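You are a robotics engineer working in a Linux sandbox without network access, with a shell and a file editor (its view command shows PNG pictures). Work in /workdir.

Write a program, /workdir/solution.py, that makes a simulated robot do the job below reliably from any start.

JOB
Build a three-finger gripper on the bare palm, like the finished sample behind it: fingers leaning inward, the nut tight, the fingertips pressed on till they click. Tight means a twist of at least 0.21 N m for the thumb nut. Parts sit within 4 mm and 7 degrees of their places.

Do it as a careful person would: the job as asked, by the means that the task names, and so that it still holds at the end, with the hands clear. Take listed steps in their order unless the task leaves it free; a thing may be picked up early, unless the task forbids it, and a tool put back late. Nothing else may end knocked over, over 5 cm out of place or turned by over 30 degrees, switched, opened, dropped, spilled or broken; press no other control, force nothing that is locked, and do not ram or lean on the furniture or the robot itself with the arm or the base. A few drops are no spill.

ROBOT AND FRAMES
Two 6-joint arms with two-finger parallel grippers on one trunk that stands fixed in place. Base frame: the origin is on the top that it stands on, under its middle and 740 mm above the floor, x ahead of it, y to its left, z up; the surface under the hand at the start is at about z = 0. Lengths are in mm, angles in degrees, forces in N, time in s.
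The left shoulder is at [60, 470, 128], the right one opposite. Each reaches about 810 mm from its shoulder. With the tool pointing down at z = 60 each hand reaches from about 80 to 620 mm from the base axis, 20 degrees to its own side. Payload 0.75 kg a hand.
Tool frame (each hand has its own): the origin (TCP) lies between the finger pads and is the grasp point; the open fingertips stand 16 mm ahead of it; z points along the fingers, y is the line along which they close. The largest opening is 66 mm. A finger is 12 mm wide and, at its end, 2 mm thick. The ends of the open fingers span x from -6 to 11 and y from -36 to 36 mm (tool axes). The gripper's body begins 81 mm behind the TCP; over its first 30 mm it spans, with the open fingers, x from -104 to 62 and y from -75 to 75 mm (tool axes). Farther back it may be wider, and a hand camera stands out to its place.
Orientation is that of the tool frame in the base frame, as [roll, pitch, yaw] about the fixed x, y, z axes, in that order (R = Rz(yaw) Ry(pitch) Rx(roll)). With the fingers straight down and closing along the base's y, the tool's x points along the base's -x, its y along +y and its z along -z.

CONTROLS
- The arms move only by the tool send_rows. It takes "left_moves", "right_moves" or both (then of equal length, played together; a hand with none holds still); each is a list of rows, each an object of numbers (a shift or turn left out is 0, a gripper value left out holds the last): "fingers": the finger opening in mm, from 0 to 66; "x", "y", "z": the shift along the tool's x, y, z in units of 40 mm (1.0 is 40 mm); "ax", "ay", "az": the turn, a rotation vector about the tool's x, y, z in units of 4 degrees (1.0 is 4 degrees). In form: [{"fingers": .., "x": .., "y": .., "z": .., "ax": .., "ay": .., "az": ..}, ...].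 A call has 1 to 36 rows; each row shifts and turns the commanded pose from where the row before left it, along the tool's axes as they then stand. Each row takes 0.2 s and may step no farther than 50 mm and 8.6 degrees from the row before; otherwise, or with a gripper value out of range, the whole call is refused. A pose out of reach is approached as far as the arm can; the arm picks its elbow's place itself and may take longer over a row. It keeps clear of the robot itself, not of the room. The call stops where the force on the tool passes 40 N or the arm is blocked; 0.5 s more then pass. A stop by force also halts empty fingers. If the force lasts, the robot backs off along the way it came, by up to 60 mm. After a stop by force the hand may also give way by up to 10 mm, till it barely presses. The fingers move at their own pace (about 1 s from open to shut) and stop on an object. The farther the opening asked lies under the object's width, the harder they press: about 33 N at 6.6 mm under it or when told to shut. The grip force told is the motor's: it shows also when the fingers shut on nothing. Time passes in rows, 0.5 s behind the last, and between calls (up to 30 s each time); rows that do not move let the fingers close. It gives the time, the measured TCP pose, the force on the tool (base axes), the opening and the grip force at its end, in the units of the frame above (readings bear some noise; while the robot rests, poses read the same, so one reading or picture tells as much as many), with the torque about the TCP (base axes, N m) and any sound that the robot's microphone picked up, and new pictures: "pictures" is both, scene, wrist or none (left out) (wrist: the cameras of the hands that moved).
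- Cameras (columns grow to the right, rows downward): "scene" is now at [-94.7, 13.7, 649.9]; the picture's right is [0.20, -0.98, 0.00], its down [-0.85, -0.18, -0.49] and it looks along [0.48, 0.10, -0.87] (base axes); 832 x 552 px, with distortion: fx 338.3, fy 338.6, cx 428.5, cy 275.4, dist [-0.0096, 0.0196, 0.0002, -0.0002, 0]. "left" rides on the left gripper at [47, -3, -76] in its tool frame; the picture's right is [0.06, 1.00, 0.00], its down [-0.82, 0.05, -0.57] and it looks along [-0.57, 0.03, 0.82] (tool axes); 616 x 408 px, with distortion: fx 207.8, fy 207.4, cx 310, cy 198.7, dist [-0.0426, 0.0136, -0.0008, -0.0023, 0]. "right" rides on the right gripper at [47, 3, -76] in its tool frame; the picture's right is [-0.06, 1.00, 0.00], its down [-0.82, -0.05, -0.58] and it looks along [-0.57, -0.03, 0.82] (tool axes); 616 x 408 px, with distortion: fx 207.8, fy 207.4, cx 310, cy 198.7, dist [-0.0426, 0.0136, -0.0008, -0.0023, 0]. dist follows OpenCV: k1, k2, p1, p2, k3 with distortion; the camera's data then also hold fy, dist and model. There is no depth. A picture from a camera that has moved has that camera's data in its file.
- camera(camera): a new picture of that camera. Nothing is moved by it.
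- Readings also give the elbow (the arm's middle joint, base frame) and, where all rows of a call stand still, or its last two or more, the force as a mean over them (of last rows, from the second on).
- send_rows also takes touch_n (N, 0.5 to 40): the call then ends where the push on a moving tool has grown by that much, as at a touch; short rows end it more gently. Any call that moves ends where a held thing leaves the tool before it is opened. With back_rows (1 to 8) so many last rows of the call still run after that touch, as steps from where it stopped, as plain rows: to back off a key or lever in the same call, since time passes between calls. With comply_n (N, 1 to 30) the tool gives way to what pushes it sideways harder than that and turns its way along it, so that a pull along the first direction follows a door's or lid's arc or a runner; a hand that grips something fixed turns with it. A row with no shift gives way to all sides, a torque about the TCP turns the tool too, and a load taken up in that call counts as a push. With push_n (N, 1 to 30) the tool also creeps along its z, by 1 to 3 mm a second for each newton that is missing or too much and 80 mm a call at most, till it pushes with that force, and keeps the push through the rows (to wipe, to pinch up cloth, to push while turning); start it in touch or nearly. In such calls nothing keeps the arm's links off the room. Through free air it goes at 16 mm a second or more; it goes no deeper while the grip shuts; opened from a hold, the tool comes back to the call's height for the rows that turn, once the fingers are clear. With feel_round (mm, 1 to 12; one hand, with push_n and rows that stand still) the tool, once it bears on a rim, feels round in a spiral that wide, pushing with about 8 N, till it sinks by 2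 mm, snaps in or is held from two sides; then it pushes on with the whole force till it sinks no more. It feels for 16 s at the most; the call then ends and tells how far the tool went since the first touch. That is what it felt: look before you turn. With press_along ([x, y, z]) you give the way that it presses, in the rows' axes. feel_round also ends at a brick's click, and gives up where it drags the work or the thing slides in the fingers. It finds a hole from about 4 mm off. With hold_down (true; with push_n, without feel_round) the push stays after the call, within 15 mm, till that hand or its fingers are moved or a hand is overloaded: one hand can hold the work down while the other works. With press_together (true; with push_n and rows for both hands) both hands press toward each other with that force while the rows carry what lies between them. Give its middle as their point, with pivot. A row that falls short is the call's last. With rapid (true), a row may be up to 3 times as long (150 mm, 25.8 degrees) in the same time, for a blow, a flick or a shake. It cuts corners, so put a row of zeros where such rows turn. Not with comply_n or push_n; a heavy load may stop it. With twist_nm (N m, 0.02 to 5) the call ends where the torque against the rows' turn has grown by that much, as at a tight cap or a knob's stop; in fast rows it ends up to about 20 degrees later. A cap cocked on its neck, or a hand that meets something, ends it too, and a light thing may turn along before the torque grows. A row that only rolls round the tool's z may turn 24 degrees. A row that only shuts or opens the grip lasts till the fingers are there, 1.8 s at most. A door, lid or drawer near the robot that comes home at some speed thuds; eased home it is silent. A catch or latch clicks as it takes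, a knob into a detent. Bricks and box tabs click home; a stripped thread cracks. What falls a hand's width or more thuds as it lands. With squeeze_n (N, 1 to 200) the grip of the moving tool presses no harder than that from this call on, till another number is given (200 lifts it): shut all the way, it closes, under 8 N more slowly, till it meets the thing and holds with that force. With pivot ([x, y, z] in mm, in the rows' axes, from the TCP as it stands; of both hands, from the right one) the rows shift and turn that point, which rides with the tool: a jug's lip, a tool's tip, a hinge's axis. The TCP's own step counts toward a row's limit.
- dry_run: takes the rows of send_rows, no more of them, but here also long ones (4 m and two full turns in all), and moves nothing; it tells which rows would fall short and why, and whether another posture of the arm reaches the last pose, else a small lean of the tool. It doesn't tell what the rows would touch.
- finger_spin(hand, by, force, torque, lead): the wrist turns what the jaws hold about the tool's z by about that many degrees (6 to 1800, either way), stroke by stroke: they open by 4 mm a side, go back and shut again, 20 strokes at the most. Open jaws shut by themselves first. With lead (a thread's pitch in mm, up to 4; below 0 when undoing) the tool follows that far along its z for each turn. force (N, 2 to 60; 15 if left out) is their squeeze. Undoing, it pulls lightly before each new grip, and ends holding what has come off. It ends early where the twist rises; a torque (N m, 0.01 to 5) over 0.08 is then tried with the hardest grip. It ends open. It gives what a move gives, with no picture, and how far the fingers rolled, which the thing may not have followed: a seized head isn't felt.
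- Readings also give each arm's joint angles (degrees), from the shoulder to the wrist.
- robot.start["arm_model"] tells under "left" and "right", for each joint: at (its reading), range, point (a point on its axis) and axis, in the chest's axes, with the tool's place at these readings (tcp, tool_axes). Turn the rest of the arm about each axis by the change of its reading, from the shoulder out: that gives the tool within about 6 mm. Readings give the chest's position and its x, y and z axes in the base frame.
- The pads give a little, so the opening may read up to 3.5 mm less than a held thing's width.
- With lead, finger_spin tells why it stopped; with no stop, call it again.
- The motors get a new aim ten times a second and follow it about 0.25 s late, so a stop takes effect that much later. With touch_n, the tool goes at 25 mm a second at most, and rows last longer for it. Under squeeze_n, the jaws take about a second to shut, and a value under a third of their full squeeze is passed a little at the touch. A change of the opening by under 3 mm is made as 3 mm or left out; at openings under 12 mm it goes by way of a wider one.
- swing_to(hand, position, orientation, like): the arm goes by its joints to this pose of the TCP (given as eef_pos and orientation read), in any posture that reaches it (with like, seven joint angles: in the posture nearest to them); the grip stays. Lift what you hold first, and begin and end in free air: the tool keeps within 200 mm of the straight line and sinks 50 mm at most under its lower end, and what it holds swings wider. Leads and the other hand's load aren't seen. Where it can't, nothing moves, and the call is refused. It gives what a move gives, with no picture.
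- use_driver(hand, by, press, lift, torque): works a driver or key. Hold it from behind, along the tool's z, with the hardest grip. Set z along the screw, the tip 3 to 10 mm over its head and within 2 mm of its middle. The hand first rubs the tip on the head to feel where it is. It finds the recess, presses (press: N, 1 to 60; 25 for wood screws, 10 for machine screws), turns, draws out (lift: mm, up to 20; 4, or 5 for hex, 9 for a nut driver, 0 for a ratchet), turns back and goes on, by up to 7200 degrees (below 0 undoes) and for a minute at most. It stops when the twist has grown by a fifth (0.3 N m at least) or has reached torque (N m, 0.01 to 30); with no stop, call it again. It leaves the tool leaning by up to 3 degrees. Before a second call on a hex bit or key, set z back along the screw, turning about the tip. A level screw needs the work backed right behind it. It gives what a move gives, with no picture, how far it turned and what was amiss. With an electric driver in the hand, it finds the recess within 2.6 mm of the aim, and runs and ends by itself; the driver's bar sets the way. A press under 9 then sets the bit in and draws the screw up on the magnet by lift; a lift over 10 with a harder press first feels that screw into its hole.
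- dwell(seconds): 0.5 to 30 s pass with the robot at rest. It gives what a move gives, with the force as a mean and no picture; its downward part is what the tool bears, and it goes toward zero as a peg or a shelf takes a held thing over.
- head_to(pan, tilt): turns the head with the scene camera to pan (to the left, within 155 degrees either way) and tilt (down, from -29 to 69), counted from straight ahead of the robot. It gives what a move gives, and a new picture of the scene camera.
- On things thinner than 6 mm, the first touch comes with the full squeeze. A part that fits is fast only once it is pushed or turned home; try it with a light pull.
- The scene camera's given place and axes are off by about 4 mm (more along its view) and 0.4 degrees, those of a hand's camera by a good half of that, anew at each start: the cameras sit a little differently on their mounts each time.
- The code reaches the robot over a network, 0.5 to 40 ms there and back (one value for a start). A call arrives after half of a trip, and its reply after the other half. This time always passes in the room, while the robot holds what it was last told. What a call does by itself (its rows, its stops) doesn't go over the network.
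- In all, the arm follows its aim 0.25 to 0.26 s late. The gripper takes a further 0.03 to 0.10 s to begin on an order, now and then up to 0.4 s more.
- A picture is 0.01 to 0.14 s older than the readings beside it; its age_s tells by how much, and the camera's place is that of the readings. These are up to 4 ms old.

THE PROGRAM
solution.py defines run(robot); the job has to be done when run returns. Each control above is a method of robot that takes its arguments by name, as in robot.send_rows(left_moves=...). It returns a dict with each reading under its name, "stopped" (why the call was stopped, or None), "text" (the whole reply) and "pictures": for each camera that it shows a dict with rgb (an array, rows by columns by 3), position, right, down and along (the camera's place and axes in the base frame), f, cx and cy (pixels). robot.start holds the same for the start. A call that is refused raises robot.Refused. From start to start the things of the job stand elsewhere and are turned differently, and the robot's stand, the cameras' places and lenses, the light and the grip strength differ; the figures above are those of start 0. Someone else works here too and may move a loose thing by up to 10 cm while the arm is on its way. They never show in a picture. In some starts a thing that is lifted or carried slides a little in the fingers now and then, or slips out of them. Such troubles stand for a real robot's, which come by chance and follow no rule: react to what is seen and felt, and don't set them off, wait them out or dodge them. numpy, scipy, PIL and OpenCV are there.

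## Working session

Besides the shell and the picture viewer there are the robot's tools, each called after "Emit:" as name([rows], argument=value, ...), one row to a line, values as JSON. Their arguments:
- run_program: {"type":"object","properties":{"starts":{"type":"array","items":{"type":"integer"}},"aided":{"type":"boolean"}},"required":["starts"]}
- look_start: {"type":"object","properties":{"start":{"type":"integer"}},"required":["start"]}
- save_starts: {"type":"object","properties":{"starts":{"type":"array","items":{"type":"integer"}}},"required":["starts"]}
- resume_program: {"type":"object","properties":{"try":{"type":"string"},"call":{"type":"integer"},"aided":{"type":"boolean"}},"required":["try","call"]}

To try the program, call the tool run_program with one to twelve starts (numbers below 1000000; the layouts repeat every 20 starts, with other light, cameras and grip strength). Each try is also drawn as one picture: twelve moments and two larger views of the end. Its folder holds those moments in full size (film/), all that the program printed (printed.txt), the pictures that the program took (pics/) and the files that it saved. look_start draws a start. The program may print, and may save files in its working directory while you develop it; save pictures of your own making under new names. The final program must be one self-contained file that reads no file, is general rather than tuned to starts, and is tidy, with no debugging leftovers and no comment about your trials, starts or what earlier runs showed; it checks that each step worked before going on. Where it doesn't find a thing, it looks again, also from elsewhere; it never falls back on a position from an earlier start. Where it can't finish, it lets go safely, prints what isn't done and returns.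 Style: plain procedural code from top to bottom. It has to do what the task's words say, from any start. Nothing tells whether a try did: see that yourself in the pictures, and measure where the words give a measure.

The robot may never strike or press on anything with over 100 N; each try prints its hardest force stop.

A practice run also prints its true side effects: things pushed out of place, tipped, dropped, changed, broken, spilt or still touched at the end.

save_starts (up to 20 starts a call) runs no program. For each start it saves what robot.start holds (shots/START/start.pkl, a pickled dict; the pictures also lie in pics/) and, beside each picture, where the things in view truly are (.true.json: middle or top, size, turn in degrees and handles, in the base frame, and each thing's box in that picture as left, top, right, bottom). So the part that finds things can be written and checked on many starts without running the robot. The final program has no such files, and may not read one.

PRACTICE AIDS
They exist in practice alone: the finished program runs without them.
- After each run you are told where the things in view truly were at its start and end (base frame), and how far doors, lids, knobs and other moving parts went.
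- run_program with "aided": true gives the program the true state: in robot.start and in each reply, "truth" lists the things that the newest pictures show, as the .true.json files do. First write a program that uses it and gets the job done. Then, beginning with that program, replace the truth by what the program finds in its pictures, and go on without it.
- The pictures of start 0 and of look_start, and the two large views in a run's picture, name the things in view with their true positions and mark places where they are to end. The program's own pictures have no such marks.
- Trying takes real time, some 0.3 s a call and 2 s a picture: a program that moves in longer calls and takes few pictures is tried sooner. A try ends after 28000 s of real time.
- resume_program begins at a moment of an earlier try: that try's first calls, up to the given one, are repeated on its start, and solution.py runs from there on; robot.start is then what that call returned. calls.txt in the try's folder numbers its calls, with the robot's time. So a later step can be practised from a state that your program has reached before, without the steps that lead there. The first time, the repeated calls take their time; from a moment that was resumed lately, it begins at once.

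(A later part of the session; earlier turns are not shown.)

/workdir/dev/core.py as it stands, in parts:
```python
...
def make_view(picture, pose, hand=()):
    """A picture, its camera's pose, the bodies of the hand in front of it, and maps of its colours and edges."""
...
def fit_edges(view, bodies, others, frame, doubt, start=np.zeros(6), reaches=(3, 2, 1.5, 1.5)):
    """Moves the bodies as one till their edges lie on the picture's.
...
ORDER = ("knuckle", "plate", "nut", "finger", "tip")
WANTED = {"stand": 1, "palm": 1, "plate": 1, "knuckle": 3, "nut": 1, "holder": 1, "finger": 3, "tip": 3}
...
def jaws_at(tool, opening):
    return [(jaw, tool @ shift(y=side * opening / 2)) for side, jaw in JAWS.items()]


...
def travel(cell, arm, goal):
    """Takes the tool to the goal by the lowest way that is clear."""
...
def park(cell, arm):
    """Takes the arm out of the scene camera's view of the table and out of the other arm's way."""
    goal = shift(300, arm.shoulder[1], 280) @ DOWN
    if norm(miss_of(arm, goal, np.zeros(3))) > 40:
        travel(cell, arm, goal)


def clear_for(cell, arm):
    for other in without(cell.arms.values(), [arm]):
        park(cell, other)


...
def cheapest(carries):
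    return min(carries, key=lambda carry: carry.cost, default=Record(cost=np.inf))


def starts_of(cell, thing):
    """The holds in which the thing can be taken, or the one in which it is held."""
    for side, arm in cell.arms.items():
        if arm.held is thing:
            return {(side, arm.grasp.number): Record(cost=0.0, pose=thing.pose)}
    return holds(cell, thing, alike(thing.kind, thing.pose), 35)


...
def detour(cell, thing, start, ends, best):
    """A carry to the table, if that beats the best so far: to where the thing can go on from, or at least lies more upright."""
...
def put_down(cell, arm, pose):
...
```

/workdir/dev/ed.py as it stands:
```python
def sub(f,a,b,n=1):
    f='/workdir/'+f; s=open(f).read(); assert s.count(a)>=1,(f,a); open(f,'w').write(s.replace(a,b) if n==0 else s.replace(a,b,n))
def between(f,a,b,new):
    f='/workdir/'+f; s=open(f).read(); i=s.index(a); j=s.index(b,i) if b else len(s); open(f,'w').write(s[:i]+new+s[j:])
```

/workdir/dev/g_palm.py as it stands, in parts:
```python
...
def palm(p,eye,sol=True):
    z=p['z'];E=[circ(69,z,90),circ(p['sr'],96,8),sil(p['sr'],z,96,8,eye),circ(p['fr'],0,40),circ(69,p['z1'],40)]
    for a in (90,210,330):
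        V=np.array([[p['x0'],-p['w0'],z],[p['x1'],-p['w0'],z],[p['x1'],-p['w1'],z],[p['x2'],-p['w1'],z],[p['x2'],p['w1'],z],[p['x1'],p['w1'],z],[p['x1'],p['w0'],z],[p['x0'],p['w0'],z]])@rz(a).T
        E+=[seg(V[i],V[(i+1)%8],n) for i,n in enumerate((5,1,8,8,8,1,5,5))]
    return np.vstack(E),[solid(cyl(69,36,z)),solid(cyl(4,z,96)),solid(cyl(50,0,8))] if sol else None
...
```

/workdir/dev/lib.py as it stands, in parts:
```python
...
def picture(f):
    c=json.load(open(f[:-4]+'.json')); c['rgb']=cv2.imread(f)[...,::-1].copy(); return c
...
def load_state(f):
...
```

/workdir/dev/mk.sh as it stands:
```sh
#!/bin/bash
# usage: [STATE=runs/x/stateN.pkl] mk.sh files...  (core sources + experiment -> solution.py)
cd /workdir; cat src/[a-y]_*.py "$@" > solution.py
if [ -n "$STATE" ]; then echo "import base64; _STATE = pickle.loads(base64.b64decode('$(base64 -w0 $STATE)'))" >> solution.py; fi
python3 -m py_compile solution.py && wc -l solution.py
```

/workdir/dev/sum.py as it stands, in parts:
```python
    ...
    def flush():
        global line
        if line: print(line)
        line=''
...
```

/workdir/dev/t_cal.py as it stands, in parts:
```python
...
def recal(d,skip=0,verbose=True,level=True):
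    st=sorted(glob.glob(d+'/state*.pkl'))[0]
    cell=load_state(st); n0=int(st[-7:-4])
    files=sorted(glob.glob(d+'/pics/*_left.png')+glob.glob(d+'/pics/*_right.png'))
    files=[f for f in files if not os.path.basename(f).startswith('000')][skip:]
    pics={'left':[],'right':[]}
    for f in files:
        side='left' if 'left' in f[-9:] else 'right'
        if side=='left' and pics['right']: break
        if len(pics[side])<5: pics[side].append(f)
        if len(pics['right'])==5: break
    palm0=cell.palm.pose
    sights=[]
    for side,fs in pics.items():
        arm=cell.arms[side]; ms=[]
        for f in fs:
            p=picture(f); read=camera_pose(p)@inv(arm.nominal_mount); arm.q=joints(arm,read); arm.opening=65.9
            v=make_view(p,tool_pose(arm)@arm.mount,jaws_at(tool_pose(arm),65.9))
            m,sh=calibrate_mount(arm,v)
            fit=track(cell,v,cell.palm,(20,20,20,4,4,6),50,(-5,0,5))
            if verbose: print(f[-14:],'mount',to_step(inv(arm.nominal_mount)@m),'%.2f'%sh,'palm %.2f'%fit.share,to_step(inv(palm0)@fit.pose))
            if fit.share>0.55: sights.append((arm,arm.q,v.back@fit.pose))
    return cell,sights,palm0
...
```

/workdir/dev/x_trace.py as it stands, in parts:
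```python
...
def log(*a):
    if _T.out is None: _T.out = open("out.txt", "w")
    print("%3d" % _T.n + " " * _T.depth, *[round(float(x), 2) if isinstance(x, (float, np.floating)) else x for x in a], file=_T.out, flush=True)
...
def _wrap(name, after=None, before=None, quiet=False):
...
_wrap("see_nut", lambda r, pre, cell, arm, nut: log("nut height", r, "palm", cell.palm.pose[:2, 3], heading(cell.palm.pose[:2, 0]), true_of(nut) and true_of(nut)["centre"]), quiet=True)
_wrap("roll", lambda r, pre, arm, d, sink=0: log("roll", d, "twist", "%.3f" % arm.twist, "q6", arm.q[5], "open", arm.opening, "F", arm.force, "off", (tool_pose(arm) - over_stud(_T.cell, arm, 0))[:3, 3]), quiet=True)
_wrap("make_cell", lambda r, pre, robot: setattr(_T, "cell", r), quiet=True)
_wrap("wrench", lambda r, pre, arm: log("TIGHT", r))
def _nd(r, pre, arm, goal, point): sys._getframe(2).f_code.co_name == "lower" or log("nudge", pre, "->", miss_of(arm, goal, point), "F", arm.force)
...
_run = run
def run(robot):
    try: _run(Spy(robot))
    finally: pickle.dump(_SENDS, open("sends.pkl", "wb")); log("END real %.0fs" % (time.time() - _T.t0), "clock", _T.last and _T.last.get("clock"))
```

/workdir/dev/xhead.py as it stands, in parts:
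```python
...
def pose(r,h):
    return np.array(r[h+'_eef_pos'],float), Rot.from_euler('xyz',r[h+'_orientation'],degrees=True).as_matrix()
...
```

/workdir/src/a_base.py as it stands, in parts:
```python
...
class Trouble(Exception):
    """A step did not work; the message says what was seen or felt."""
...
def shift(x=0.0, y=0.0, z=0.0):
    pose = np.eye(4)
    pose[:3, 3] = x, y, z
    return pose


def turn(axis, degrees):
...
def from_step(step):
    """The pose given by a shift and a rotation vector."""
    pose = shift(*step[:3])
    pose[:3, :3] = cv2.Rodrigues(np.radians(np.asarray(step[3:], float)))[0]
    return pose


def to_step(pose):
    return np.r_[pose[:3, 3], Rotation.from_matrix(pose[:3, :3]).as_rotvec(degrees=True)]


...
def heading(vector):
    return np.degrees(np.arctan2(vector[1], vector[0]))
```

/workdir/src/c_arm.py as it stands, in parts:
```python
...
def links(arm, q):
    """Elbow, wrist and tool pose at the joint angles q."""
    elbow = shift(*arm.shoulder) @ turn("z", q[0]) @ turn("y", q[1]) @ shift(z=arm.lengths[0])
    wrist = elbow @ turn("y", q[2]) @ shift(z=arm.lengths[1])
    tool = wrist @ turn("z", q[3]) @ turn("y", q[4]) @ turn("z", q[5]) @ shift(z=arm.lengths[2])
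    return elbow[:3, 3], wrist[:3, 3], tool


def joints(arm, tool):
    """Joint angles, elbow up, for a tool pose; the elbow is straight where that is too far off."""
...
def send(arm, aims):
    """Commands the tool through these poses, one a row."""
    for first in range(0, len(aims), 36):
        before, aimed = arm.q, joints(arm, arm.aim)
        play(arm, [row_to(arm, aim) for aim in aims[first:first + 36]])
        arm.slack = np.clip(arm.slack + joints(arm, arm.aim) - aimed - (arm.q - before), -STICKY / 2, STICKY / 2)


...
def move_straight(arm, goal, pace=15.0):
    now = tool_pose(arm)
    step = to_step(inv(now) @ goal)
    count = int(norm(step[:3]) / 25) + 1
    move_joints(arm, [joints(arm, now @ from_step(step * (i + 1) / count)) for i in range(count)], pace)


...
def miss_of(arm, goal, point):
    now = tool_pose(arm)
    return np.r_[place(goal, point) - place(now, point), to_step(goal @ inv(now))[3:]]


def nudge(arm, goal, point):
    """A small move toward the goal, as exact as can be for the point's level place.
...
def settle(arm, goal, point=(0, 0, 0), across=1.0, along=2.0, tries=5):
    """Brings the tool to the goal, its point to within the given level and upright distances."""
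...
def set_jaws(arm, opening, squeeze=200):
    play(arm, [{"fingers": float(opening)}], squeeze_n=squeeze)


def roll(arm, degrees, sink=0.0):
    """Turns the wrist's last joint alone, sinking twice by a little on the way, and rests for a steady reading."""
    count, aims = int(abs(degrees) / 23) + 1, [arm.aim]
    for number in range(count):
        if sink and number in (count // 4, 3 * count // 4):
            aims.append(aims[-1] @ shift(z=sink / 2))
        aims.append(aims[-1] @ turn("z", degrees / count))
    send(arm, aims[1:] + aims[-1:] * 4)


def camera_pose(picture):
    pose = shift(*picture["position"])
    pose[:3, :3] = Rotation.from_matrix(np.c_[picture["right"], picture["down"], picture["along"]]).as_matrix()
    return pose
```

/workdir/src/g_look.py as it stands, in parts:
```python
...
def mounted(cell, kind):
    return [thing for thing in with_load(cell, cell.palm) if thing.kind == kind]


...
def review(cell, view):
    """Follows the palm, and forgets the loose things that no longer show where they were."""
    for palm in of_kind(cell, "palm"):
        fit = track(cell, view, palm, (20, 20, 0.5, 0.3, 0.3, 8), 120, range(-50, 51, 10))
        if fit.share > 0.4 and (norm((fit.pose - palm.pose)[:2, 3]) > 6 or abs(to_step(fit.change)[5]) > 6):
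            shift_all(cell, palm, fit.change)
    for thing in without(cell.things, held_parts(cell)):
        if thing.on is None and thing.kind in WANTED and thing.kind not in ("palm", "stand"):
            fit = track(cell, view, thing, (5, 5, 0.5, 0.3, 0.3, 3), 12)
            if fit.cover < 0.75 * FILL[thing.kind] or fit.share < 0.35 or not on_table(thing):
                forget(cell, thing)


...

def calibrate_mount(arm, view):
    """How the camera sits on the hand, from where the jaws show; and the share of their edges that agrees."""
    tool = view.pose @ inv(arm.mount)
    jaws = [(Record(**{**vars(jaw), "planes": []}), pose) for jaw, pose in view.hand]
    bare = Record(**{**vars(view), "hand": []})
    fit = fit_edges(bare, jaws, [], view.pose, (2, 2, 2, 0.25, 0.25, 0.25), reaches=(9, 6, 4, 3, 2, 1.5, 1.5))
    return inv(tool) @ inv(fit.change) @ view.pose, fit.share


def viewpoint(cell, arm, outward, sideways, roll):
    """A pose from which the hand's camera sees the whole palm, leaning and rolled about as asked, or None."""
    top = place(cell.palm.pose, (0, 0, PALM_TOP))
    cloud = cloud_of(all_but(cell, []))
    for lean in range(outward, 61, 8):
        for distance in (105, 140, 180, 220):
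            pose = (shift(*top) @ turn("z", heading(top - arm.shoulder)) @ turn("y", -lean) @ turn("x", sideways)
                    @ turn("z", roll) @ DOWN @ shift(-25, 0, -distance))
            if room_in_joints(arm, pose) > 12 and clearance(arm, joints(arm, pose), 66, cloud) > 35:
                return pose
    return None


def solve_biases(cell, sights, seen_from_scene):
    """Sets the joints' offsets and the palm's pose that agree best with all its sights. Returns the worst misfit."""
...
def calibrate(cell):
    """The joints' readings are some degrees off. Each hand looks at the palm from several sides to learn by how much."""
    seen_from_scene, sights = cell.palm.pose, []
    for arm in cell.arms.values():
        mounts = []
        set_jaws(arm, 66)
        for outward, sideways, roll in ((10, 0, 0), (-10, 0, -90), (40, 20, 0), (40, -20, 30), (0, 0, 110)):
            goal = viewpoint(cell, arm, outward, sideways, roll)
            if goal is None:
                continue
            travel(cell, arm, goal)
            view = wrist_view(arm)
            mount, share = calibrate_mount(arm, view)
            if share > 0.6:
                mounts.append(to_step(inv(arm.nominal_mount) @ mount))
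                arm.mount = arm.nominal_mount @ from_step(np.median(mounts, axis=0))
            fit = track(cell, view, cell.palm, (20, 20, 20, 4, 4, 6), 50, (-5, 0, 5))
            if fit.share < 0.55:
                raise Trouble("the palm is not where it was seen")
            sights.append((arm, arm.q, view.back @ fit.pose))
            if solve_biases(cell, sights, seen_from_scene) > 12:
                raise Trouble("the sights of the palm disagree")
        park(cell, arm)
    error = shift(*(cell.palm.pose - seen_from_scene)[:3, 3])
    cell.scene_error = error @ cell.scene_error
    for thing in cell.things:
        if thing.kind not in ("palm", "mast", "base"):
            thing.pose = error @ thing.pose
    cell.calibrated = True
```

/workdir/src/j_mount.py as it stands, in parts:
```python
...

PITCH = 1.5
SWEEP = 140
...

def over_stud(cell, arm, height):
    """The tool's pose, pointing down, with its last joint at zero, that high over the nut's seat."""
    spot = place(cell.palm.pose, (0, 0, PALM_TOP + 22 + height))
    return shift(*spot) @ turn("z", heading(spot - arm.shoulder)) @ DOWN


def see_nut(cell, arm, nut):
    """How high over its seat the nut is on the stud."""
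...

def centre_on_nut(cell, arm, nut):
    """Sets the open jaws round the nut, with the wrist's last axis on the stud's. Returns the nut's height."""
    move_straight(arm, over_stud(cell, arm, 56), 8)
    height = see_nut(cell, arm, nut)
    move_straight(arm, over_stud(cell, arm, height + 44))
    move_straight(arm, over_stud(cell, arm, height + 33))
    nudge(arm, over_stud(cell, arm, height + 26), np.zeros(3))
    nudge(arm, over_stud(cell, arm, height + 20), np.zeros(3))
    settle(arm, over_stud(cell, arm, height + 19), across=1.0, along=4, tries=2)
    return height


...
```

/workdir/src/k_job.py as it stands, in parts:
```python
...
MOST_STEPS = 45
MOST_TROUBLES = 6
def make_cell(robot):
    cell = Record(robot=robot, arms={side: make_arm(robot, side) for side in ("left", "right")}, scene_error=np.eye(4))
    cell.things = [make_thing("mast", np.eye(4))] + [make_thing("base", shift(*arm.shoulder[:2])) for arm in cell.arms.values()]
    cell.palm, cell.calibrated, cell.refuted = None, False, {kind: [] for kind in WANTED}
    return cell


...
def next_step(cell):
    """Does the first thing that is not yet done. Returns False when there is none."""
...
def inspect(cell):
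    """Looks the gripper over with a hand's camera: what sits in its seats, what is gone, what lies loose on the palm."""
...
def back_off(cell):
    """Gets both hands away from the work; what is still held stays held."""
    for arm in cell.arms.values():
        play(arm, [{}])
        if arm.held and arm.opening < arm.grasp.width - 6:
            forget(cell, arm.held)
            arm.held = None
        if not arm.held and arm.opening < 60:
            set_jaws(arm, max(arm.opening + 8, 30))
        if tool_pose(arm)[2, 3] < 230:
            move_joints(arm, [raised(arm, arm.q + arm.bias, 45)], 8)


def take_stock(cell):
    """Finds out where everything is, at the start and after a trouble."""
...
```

View /tmp/m.png

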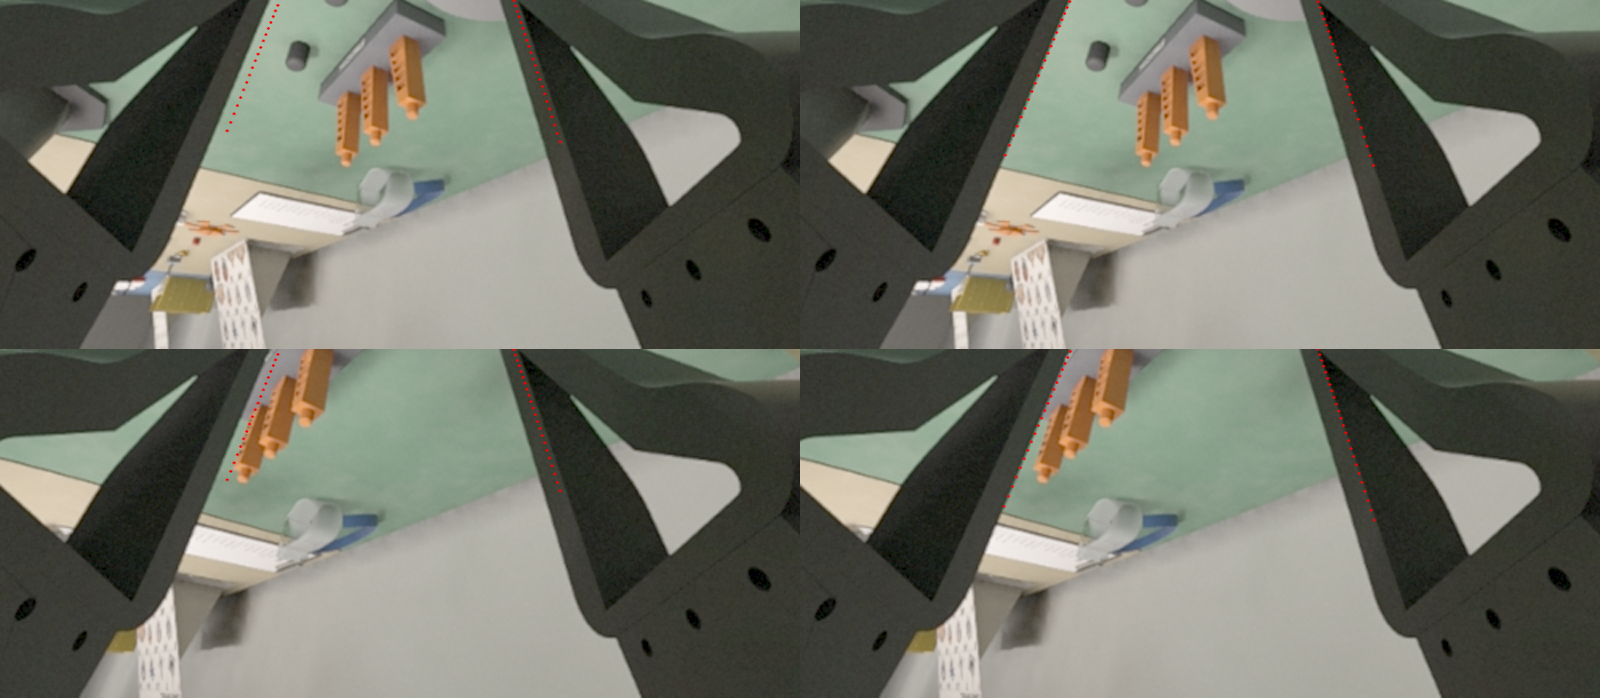

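```bash
cd /workdir && export OMP_NUM_THREADS=1 OPENBLAS_NUM_THREADS=1 && PYTHONPATH=dev python3 - <<'E'
from ed import *
between('src/g_look.py','def calibrate_mount','def viewpoint','''def calibrate_mount(arm, view):
    """How the camera sits on the hand, from where the jaws show; and the share of their edges that agrees."""
    nominal = view.pose @ inv(arm.mount) @ arm.nominal_mount
    jaws = [(Record(**{**vars(jaw), "planes": []}), pose) for jaw, pose in view.hand]
    bare = Record(**{**vars(view), "hand": [], "pose": nominal, "back": inv(nominal)})
    fits = [fit_edges(bare, jaws, [], nominal, (2, 2, 2, 0.25, 0.25, 0.25), np.r_[start, 0, 0, 0], (7, 5, 3, 2, 1.5, 1.5))
            for start in itertools.product((0, -3, 3), (0, -3, 3), (-2, 2))]
    fit = max(fits, key=lambda fit: fit.share)
    return to_step(inv(nominal) @ inv(fit.change) @ nominal), fit.share


''')
sub('src/g_look.py','''            mount, share = calibrate_mount(arm, view)
            if share > 0.6:
                mounts.append(to_step(inv(arm.nominal_mount) @ mount))
                arm.mount = arm.nominal_mount @ from_step(np.median(mounts, axis=0))
''','''            mounts.append(calibrate_mount(arm, view))
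            best = max(share for _, share in mounts)
            arm.mount = arm.nominal_mount @ from_step(np.median([step for step, share in mounts if share > best - 0.08], axis=0))
''')
sub('src/g_look.py','''    seen_from_scene, sights = cell.palm.pose, []
''','''    seen_from_scene, sights = levelled(cell.palm.pose), []
''')
sub('src/g_look.py','if solve_biases(cell, sights, seen_from_scene) > 12:','if solve_biases(cell, sights, seen_from_scene) > 7:')
sub('src/g_look.py','(20, 20, 0.5, 0.3, 0.3, 8), 120','(80, 80, 0.2, 0.1, 0.1, 12), 120')
sub('src/a_base.py','''    return np.degrees(np.arctan2(vector[1], vector[0]))
''','''    return np.degrees(np.arctan2(vector[1], vector[0]))


def levelled(pose):
    """The nearest pose that stands upright on the table."""
    return shift(*pose[:2, 3]) @ turn("z", heading(pose[:2, 0]))
''')
between('src/c_arm.py','def roll(','def camera_pose','''def relax(arm):
    """Takes the command back to the middle of the joints' friction, so that the tool does not creep when shaken."""
    send(arm, [links(arm, joints(arm, arm.aim) - arm.slack)[2]])


def roll(arm, degrees):
    """Turns the wrist's last joint alone, and rests for a steady reading."""
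    count = int(abs(degrees) / 23) + 1
    send(arm, [arm.aim @ turn("z", degrees * min(1, (number + 1) / count)) for number in range(count + 2)])


''')
between('src/j_mount.py','PITCH = 1.5','def over_stud','''PITCH = 1.25
SWEEP = 140
TIGHT = 0.21
# The wrist's own friction adds about this much to a reading of its twist.
WRIST_DRAG = 0.04
# The TCP's height over the nut's foot at which only the jaws' flat ends hold it. Deeper in, it works its way out.
NUT_REACH = 21.5


''')
between('src/j_mount.py','def centre_on_nut',None,'''def centre_on_nut(cell, arm, height):
    """Sets the open jaws round the nut, with the wrist's last axis on the stud's."""
    for over in (25, 14):
        move_straight(arm, over_stud(cell, arm, height + NUT_REACH + over))
    for over in (7, 1):
        nudge(arm, over_stud(cell, arm, height + NUT_REACH + over), np.zeros(3))
    settle(arm, over_stud(cell, arm, height + NUT_REACH), across=1.0, along=2.5, tries=2)
    relax(arm)


def centred(cell, arm, height):
    miss = miss_of(arm, over_stud(cell, arm, height + NUT_REACH), np.zeros(3))
    return norm(miss[:2]) < 3 and abs(miss[2]) < 4.5


def stroke(cell, arm, height):
    """Turns the nut on by one sweep of the wrist; near the plate in short steps with the hardest grip. Says whether it got tight."""
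    near, twists, tight = height < 2.6, [0.0], False
    roll(arm, -SWEEP - arm.q[5])
    set_jaws(arm, 0, 200 if near else 15)
    if not 24 < arm.opening < 32:
        raise Trouble(f"the jaws shut to {arm.opening:.0f} mm on the nut")
    while not tight and arm.q[5] < SWEEP - 10 and len(twists) < 30 and centred(cell, arm, height):
        roll(arm, 4 if twists[-1] > 0.07 else 20 if near else SWEEP)
        twists.append(arm.twist - WRIST_DRAG)
        tight = min(twists[-3:]) > TIGHT
        if not near and twists[-1] > 0.1:
            break
    set_jaws(arm, 42)
    return tight


def tighten(cell, nut):
    """Runs the nut down its thread and tightens it."""
    arm = min(cell.arms.values(), key=lambda arm: norm(arm.shoulder - nut.pose[:3, 3]))
    clear_for(cell, arm)
    set_jaws(arm, 42)
    travel(cell, arm, over_stud(cell, arm, 56))
    height = see_nut(cell, arm, nut)
    for _ in range(12):
        centre_on_nut(cell, arm, height)
        tight = False
        for _ in range(3):
            if not tight and centred(cell, arm, height):
                tight = stroke(cell, arm, height)
                height = max(0, height - PITCH * SWEEP / 180)
        roll(arm, -arm.q[5])
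        move_straight(arm, over_stud(cell, arm, 56), 8)
        height = see_nut(cell, arm, nut)
        nut.fast = tight and height < 3
        if nut.fast:
            return
    raise Trouble("the nut does not get tight")
''')
sub('src/k_job.py','''        if not arm.held and arm.opening < 60:
            set_jaws(arm, max(arm.opening + 8, 30))
''','''        if not arm.held and 4 < arm.opening < 38:
            set_jaws(arm, arm.opening + 10)
''')
between('src/k_job.py','def run(robot)',None,'''def build(cell):
    """Works through the job, taking stock anew after each trouble."""
    troubles, upset = 0, True
    for _ in range(MOST_STEPS):
        try:
            if upset:
                take_stock(cell)
                upset = False
            if not next_step(cell):
                inspect(cell)
                if not next_step(cell):
                    return
        except (Trouble, cell.robot.Refused) as trouble:
            print("Trouble:", trouble)
            troubles, upset = troubles + 1, True
            if troubles > MOST_TROUBLES:
                return


def stand_clear(cell):
    """Puts on the table what is still held and takes both hands away."""
    for _ in range(3):
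        try:
            back_off(cell)
            for arm in sorted(cell.arms.values(), key=lambda arm: bool(arm.held)):
                if arm.held:
                    carry = detour(cell, arm.held, starts_of(cell, arm.held), [], cheapest([]))
                    if carry.cost < np.inf:
                        put_down(cell, arm, carry.end)
                park(cell, arm)
            return
        except (Trouble, cell.robot.Refused) as trouble:
            print("Trouble:", trouble)


def report(cell):
    undone = []
    for kind in ORDER:
        done = [thing for thing in mounted(cell, kind) if thing.fast or kind not in ("nut", "tip")] if cell.palm else []
        if len(done) < WANTED[kind]:
            undone.append(f"{kind} ({len(done)} of {WANTED[kind]} done)")
    print("Not done: " + ", ".join(undone) if undone else "The gripper is built.")


def run(robot):
    cell = make_cell(robot)
    build(cell)
    stand_clear(cell)
    report(cell)
''')
sub('dev/x_trace.py','lambda r, pre, arm, d, sink=0: log("roll", d,','lambda r, pre, arm, d: log("roll", round(d),')
sub('dev/x_trace.py','_wrap("wrench", lambda r, pre, arm: log("TIGHT", r))','_wrap("stroke", lambda r, pre, cell, arm, h: log("STROKE", h, "TIGHT" if r else ""))')
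sub('dev/x_trace.py','_wrap("make_cell"','_wrap("calibrate_mount", lambda r, pre, arm, view: log("mount", *r), quiet=True)\n_wrap("make_cell"')
sub('dev/t_cal.py',"to_step(inv(arm.nominal_mount)@m)","m")
E
dev/core.sh; cat dev/sum.py; cd dev; cat > t_m2.py <<'E'
from lib import *
import os
from multiprocessing import Pool
def one(d):
    st=sorted(glob.glob(d+'/state*.pkl'))[0]
    cell=load_state(st); out=[]
    for side,arm in cell.arms.items():
        res=[]
        for f in sorted(glob.glob(d+'/pics/*_%s.png'%side))[:5]:
            p=picture(f); read=camera_pose(p)@inv(arm.nominal_mount)
            v=make_view(p,read@arm.mount,jaws_at(read,65.9))
            res.append(calibrate_mount(arm,v))
        R=np.array([r[0] for r in res])
        out.append('%s %s med %s spread %.2f minshare %.2f'%(d[-8:],side[0],np.median(R,0),abs(R-np.median(R,0))[:,:3].max(),min(r[1] for r in res)))
    return '\n'.join(out)
for r in Pool(6).map(one,sorted(glob.glob('../runs/01[678]_*'))): print(r)
E
time python3 t_m2.py; nproc
```

```text
#!/usr/bin/env python3
"""compact summary of out.txt files: sum.py runs/015* [-v kind]"""
import sys,re
args=sys.argv[1:]
for d in args:
    print('==',d); line=''
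    def flush():
        global line
        if line: print(line)
        line=''
    for l in open(d+'/out.txt'):
        w=l.split()
        if len(w)<2: continue
        k=w[1]
        if k=='plan':
            flush(); line='%s %s %s p%s %s'%(w[0],w[2],w[3][0],w[5],'RELAY ' if 'RELAY' in l else '')
        elif k=='line_up': line+=' |'
        elif k=='lower':
            a=[float(x) for x in re.findall(r'-?\d+\.?\d*',l.split('at')[1])]
            line+=' %.0f'%a[2]+('/%.1f'%(a[0]**2+a[1]**2)**.5 if (a[0]**2+a[1]**2)>0.8**2 else '')+('(%.0fN)'%a[8] if a[8]>6 else '')
        elif k in('inspect','look_around','press_home'): line+=' [%s %s]'%(w[0],k)
        elif k=='SEATED': line+=' OK'
        elif k=='>>': line+=' <%s>'%l.split('}')[-1].strip()[:70]
        elif k=='TROUBLE': line+=' !!%s '%w[0]+' '.join(w[3:])
        elif k=='nut': line+=' h%s'%w[3]
        elif k=='roll' and w[2] in('280','3'): line+=' ~%.2f'%float(w[4])
        elif k=='TIGHT': line+=' T%s'%w[2]
        elif k in('END','WATCHDOG'): flush(); print(l.strip())
    flush()
6_start0 l med [ 0.27  1.87  0.73 -0.02  0.12 -0.11] spread 0.05 minshare 0.96
6_start0 r med [ 2.89 -2.83  0.38  0.11  0.02  0.11] spread 0.14 minshare 0.93
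_start14 l med [-0.65 -0.04 -0.48  0.05  0.1  -0.06] spread 0.13 minshare 0.94
_start14 r med [-0.15 -0.58  1.91 -0.07 -0.06  0.06] spread 0.09 minshare 0.94
_start17 l med [-0.44  2.54  2.86  0.06  0.06  0.03] spread 0.08 minshare 0.92
_start17 r med [ 0.43 -0.91 -0.8   0.05 -0.08 -0.01] spread 0.18 minshare 0.92
6_start2 l med [-0.3   1.33  2.22 -0.09  0.01 -0.36] spread 0.12 minshare 0.92
6_start2 r med [-0.97 -3.1  -0.08  0.13 -0.14  0.03] spread 0.23 minshare 0.95
6_start6 l med [-0.47  2.67 -1.17 -0.11  0.2   0.11] spread 0.07 minshare 0.93
6_start6 r med [ 0.94 -0.72 -0.34  0.01 -0.1   0.03] spread 0.17 minshare 0.87
start101 l med [ 0.32  2.04 -1.67 -0.06  0.2   0.17] spread 0.03 minshare 0.95
start101 r med [-1.33 -0.14  2.67 -0.04 -0.07  0.06] spread 0.10 minshare 0.94
start103 l med [-0.89  0.24  3.28  0.01  0.15  0.07] spread 0.07 minshare 0.99
start103 r med [ 2.52 -0.4   0.35  0.11 -0.09 -0.1 ] spread 0.10 minshare 0.97
start104 l med [-0.69  1.27 -1.71 -0.04  0.16  0.11] spread 0.15 minshare 0.88
start104 r med [ 0.42  0.48 -0.29 -0.01 -0.05  0.06] spread 0.10 minshare 0.90
start105 l med [-0.19  1.99 -0.94  0.09  0.06  0.07] spread 0.16 minshare 0.92
start105 r med [ 1.49 -1.22  0.7   0.16 -0.07  0.05] spread 0.08 minshare 0.99
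start107 l med [ 0.69  1.67 -1.57 -0.08  0.16 -0.02] spread 0.12 minshare 0.93
start107 r med [-0.22  2.54  0.15 -0.09 -0.11 -0.  ] spread 0.18 minshare 0.97
start108 l med [ 0.55 -0.16 -2.11 -0.06  0.2  -0.07] spread 0.05 minshare 0.97
start108 r med [ 1.03 -2.22 -3.11  0.08 -0.09  0.1 ] spread 0.07 minshare 0.92
start109 l med [1.4  0.83 0.09 0.   0.17 0.08] spread 0.11 minshare 0.90
start109 r med [ 2.6   4.27  3.55 -0.02 -0.12  0.06] spread 0.05 minshare 0.97
start110 l med [ 2.25 -1.42 -0.06  0.06  0.23 -0.04] spread 0.14 minshare 0.99
start110 r med [ 0.72 -2.08 -1.92 -0.02  0.05  0.13] spread 0.20 minshare 0.98
start111 l med [ 2.9  -0.45 -0.94  0.07  0.26 -0.01] spread 0.11 minshare 0.97
start111 r med [ 1.34 -0.97 -2.4   0.1  -0.02  0.15] spread 0.10 minshare 0.96
start112 l med [-1.51 -0.21 -4.34  0.01  0.16  0.05] spread 0.08 minshare 0.92
start112 r med [-0.03 -2.74 -2.61  0.13  0.07  0.41] spread 0.12 minshare 0.96
start113 l med [ 1.36 -0.27 -0.41 -0.03  0.13 -0.07] spread 0.06 minshare 0.98
start113 r med [ 0.07 -0.7   0.02  0.03 -0.18  0.02] spread 0.09 minshare 0.97
start115 l med [ 0.54 -1.7  -1.88  0.1   0.13 -0.13] spread 0.10 minshare 0.95
start115 r med [-2.51  0.51  2.76 -0.03 -0.11 -0.11] spread 0.07 minshare 0.93
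start116 l med [-0.86 -0.52 -0.56 -0.08  0.07 -0.14] spread 0.07 minshare 0.98
start116 r med [ 1.99  1.74 -1.98 -0.01  0.08  0.01] spread 0.07 minshare 0.96
start118 l med [ 3.35  0.03 -1.96  0.02  0.14  0.13] spread 0.08 minshare 0.92
start118 r med [ 0.39  1.85  3.14 -0.08 -0.23 -0.04] spread 0.18 minshare 0.92
start119 l med [-1.14  2.36  0.59 -0.09  0.02  0.02] spread 0.11 minshare 0.94
start119 r med [ 0.53  1.12  0.79 -0.16 -0.06 -0.02] spread 0.06 minshare 0.97
1
real	0m17.995s
user	0m34.163s
sys	0m0.595s
```

```bash
cd /workdir && PYTHONPATH=dev python3 - <<'E'
from ed import *
sub('dev/sum.py','''        elif k=='roll' and w[2] in('280','3'): line+=' ~%.2f'%float(w[4])
        elif k=='TIGHT': line+=' T%s'%w[2]
''','''        elif k=='roll' and float(w[4])>0.13: line+=' ~%.2f'%float(w[4])
        elif k=='STROKE': line+=' T' if 'TIGHT' in l else ' s'
''')
sub('dev/sum.py',"""            line+=' %.0f'%a[2]+""","""            if VERB or a[8]>12: line+=' %.0f'%a[2]+""")
sub('dev/sum.py',"args=sys.argv[1:]","VERB='-v' in sys.argv; args=[a for a in sys.argv[1:] if a!='-v']")
sub('dev/sum.py',"""            flush(); line='%s %s %s p%s %s'""","""            if VERB or len(line)>150: flush()
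            line+='; %s %s %s p%s %s'""")
sub('dev/sum.py',"""        elif k=='>>': line""","""        elif k=='>>' and 'snap' in l: line+=' snap'
        elif k=='>>': line""")
E
dev/mk.sh dev/x_trace.py
```

```text
1842 solution.py
```

Emit:
run_program(starts=[116,118,119,107])

```text
start 116: the program ran to its end; ended at 656 s after 440 calls; force stops 0; side effects: none; picture: runs/019_start116/film.png
truly, at the start (base frame, mm): gripper palm middle [333.0, -5.0, 48.0], turned -103.0 degrees; clamp plate middle [438.0, 190.0, 11.0], turned 42.0 degrees; knuckle middle [430.0, 287.0, 19.0], turned -157.0 degrees; gripper finger middle [391.0, -148.0, 55.0], turned -62.0 degrees; knuckle middle [497.0, 362.0, 19.0], turned 39.0 degrees; gripper finger middle [417.0, -196.0, 55.0], turned -62.0 degrees; knuckle middle [321.0, 258.0, 19.0], turned -164.0 degrees; gripper finger middle [443.0, -245.0, 55.0], turned -62.0 degrees; thumb nut middle [261.0, 151.0, 8.0], turned 144.0 degrees; rubber fingertip middle [222.0, -161.0, 14.0], turned -55.0 degrees; rubber fingertip middle [303.0, -190.0, 14.0], turned -61.0 degrees; rubber fingertip middle [225.0, -280.0, 14.0], turned -112.0 degrees; finger holder middle [419.0, -199.0, 12.0], turned -62.0 degrees
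truly, at the end (base frame, mm): gripper palm middle [337.0, -7.0, 48.0], turned -135.0 degrees; clamp plate middle [337.0, -7.0, 69.0], turned -18.0 degrees; knuckle middle [348.0, 31.0, 65.0], turned 75.0 degrees; gripper finger middle [294.0, -18.0, 115.0], turned -165.0 degrees; knuckle middle [365.0, -35.0, 65.0], turned -45.0 degrees; gripper finger middle [368.0, -39.0, 115.0], turned -45.0 degrees; knuckle middle [298.0, -17.0, 65.0], turned -165.0 degrees; gripper finger middle [349.0, 36.0, 115.0], turned 74.0 degrees; thumb nut middle [337.0, -7.0, 87.0], turned 146.0 degrees; rubber fingertip middle [302.0, -16.0, 168.0], turned 18.0 degrees; rubber fingertip middle [363.0, -32.0, 168.0], turned -1.0 degrees; rubber fingertip middle [347.0, 27.0, 168.0], turned 8.0 degrees; safety goggles middle [640.0, -540.0, 37.0], turned -77.0 degrees; finger holder middle [417.0, -200.0, 12.0], turned -62.0 degrees
The gripper is built.

start 118: the program ran to its end; ended at 782 s after 540 calls; force stops 0; side effects: none; picture: runs/019_start118/film.png
truly, at the start (base frame, mm): gripper palm middle [296.0, 60.0, 48.0], turned -80.0 degrees; clamp plate middle [343.0, 275.0, 11.0], turned 115.0 degrees; knuckle middle [117.0, 217.0, 19.0], turned 175.0 degrees; gripper finger middle [399.0, -83.0, 55.0], turned -88.0 degrees; knuckle middle [301.0, 361.0, 19.0], turned -38.0 degrees; gripper finger middle [400.0, -138.0, 55.0], turned -88.0 degrees; knuckle middle [161.0, 61.0, 19.0], turned 71.0 degrees; gripper finger middle [402.0, -193.0, 55.0], turned -88.0 degrees; thumb nut middle [379.0, 421.0, 8.0], turned -52.0 degrees; rubber fingertip middle [319.0, -72.0, 14.0], turned -124.0 degrees; rubber fingertip middle [328.0, -177.0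, 14.0], turned -109.0 degrees; rubber fingertip middle [273.0, -63.0, 14.0], turned -62.0 degrees; finger holder middle [400.0, -142.0, 12.0], turned -88.0 degrees
truly, at the end (base frame, mm): gripper palm middle [294.0, 61.0, 48.0], turned -92.0 degrees; clamp plate middle [294.0, 60.0, 69.0], turned 54.0 degrees; knuckle middle [334.0, 59.0, 65.0], turned -2.0 degrees; gripper finger middle [273.0, 100.0, 115.0], turned 119.0 degrees; knuckle middle [272.0, 26.0, 65.0], turned -122.0 degrees; gripper finger middle [339.0, 59.0, 115.0], turned -2.0 degrees; knuckle middle [275.0, 96.0, 65.0], turned 118.0 degrees; gripper finger middle [270.0, 22.0, 115.0], turned -122.0 degrees; thumb nut middle [294.0, 61.0, 87.0], turned -132.0 degrees; rubber fingertip middle [277.0, 93.0, 168.0], turned -141.0 degrees; rubber fingertip middle [330.0, 60.0, 168.0], turned -140.0 degrees; rubber fingertip middle [274.0, 30.0, 168.0], turned -63.0 degrees; safety goggles middle [640.0, -440.0, 37.0], turned -77.0 degrees; finger holder middle [396.0, -145.0, 12.0], turned -88.0 degrees
The gripper is built.

start 119: the program ran to its end; ended at 1032 s after 682 calls; force stops 0; side effects: none; picture: runs/019_start119/film.png
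truly, at the start (base frame, mm): gripper palm middle [357.0, 111.0, 48.0], turned -87.0 degrees; clamp plate middle [351.0, 313.0, 11.0], turned 38.0 degrees; knuckle middle [127.0, 258.0, 19.0], turned 140.0 degrees; gripper finger middle [349.0, -76.0, 55.0], turned -62.0 degrees; knuckle middle [445.0, 268.0, 19.0], turned -67.0 degrees; gripper finger middle [375.0, -125.0, 55.0], turned -62.0 degrees; knuckle middle [217.0, 116.0, 19.0], turned 95.0 degrees; gripper finger middle [400.0, -174.0, 55.0], turned -62.0 degrees; thumb nut middle [278.0, 414.0, 8.0], turned -7.0 degrees; rubber fingertip middle [209.0, -33.0, 14.0], turned -72.0 degrees; rubber fingertip middle [192.0, -118.0, 14.0], turned -42.0 degrees; rubber fingertip middle [276.0, -213.0, 14.0], turned -105.0 degrees; finger holder middle [376.0, -128.0, 12.0], turned -62.0 degrees
truly, at the end (base frame, mm): gripper palm middle [306.0, 188.0, 48.0], turned -148.0 degrees; clamp plate middle [306.0, 188.0, 69.0], turned -36.0 degrees; knuckle middle [266.0, 186.0, 65.0], turned -178.0 degrees; gripper finger middle [326.0, 227.0, 115.0], turned 62.0 degrees; knuckle middle [327.0, 154.0, 65.0], turned -58.0 degrees; gripper finger middle [261.0, 186.0, 115.0], turned -177.0 degrees; knuckle middle [324.0, 223.0, 65.0], turned 62.0 degrees; gripper finger middle [329.0, 150.0, 115.0], turned -58.0 degrees; thumb nut middle [306.0, 188.0, 87.0], turned -130.0 degrees; rubber fingertip middle [322.0, 220.0, 168.0], turned -41.0 degrees; rubber fingertip middle [325.0, 157.0, 168.0], turned -32.0 degrees; rubber fingertip middle [270.0, 187.0, 168.0], turned -74.0 degrees; safety goggles middle [640.0, -440.0, 37.0], turned -77.0 degrees; finger holder middle [377.0, -129.0, 12.0], turned -62.0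 degrees
Trouble: the palm is not where it was seen
Trouble: the finger does not sit in its seat
Trouble: the palm is not where it was seen
Trouble: the tip lies otherwise than it seemed from afar
The gripper is built.

start 107: the program ran to its end; ended at 753 s after 471 calls; force stops 0; side effects: none; picture: runs/019_start107/film.png
truly, at the start (base frame, mm): gripper palm middle [159.0, 70.0, 48.0], turned -92.0 degrees; clamp plate middle [258.0, -69.0, 11.0], turned 177.0 degrees; knuckle middle [155.0, 206.0, 19.0], turned -42.0 degrees; gripper finger middle [280.0, -178.0, 55.0], turned -73.0 degrees; knuckle middle [86.0, -64.0, 19.0], turned -140.0 degrees; gripper finger middle [296.0, -231.0, 55.0], turned -73.0 degrees; knuckle middle [20.0, 108.0, 19.0], turned -56.0 degrees; gripper finger middle [312.0, -283.0, 55.0], turned -73.0 degrees; thumb nut middle [311.0, 275.0, 8.0], turned -27.0 degrees; rubber fingertip middle [96.0, -172.0, 14.0], turned -90.0 degrees; rubber fingertip middle [194.0, -201.0, 14.0], turned 102.0 degrees; rubber fingertip middle [175.0, -284.0, 14.0], turned -106.0 degrees; finger holder middle [297.0, -234.0, 12.0], turned -73.0 degrees
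truly, at the end (base frame, mm): gripper palm middle [156.0, 71.0, 48.0], turned -96.0 degrees; clamp plate middle [156.0, 71.0, 69.0], turned 173.0 degrees; knuckle middle [132.0, 39.0, 65.0], turned -127.0 degrees; gripper finger middle [201.0, 65.0, 115.0], turned -6.0 degrees; knuckle middle [196.0, 66.0, 65.0], turned -6.0 degrees; gripper finger middle [138.0, 111.0, 115.0], turned 114.0 degrees; knuckle middle [140.0, 107.0, 65.0], turned 114.0 degrees; gripper finger middle [129.0, 35.0, 115.0], turned -127.0 degrees; thumb nut middle [156.0, 71.0, 87.0], turned -95.0 degrees; rubber fingertip middle [96.0, -172.0, 14.0], turned -90.0 degrees; rubber fingertip middle [193.0, 66.0, 168.0], turned 65.0 degrees; rubber fingertip middle [175.0, -284.0, 14.0], turned -106.0 degrees; finger holder middle [297.0, -234.0, 12.0], turned -72.0 degrees; calculator middle [490.0, 540.0, 10.0], turned -91.0 degrees
Trouble: the plate lies otherwise than it seemed from afar
Trouble: the right arm stopped short: out of reach
Trouble: the tip does not show in the hand
Trouble: the tip does not show in the hand
Trouble: the tip does not show in the hand
Trouble: the tip does not show in the hand
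Trouble: the tip does not show in the hand
Trouble: the tip does not show in the hand
Trouble: the tip does not show in the hand
Trouble: the tip does not show in the hand
Not done: tip (0 of 3 done)
```

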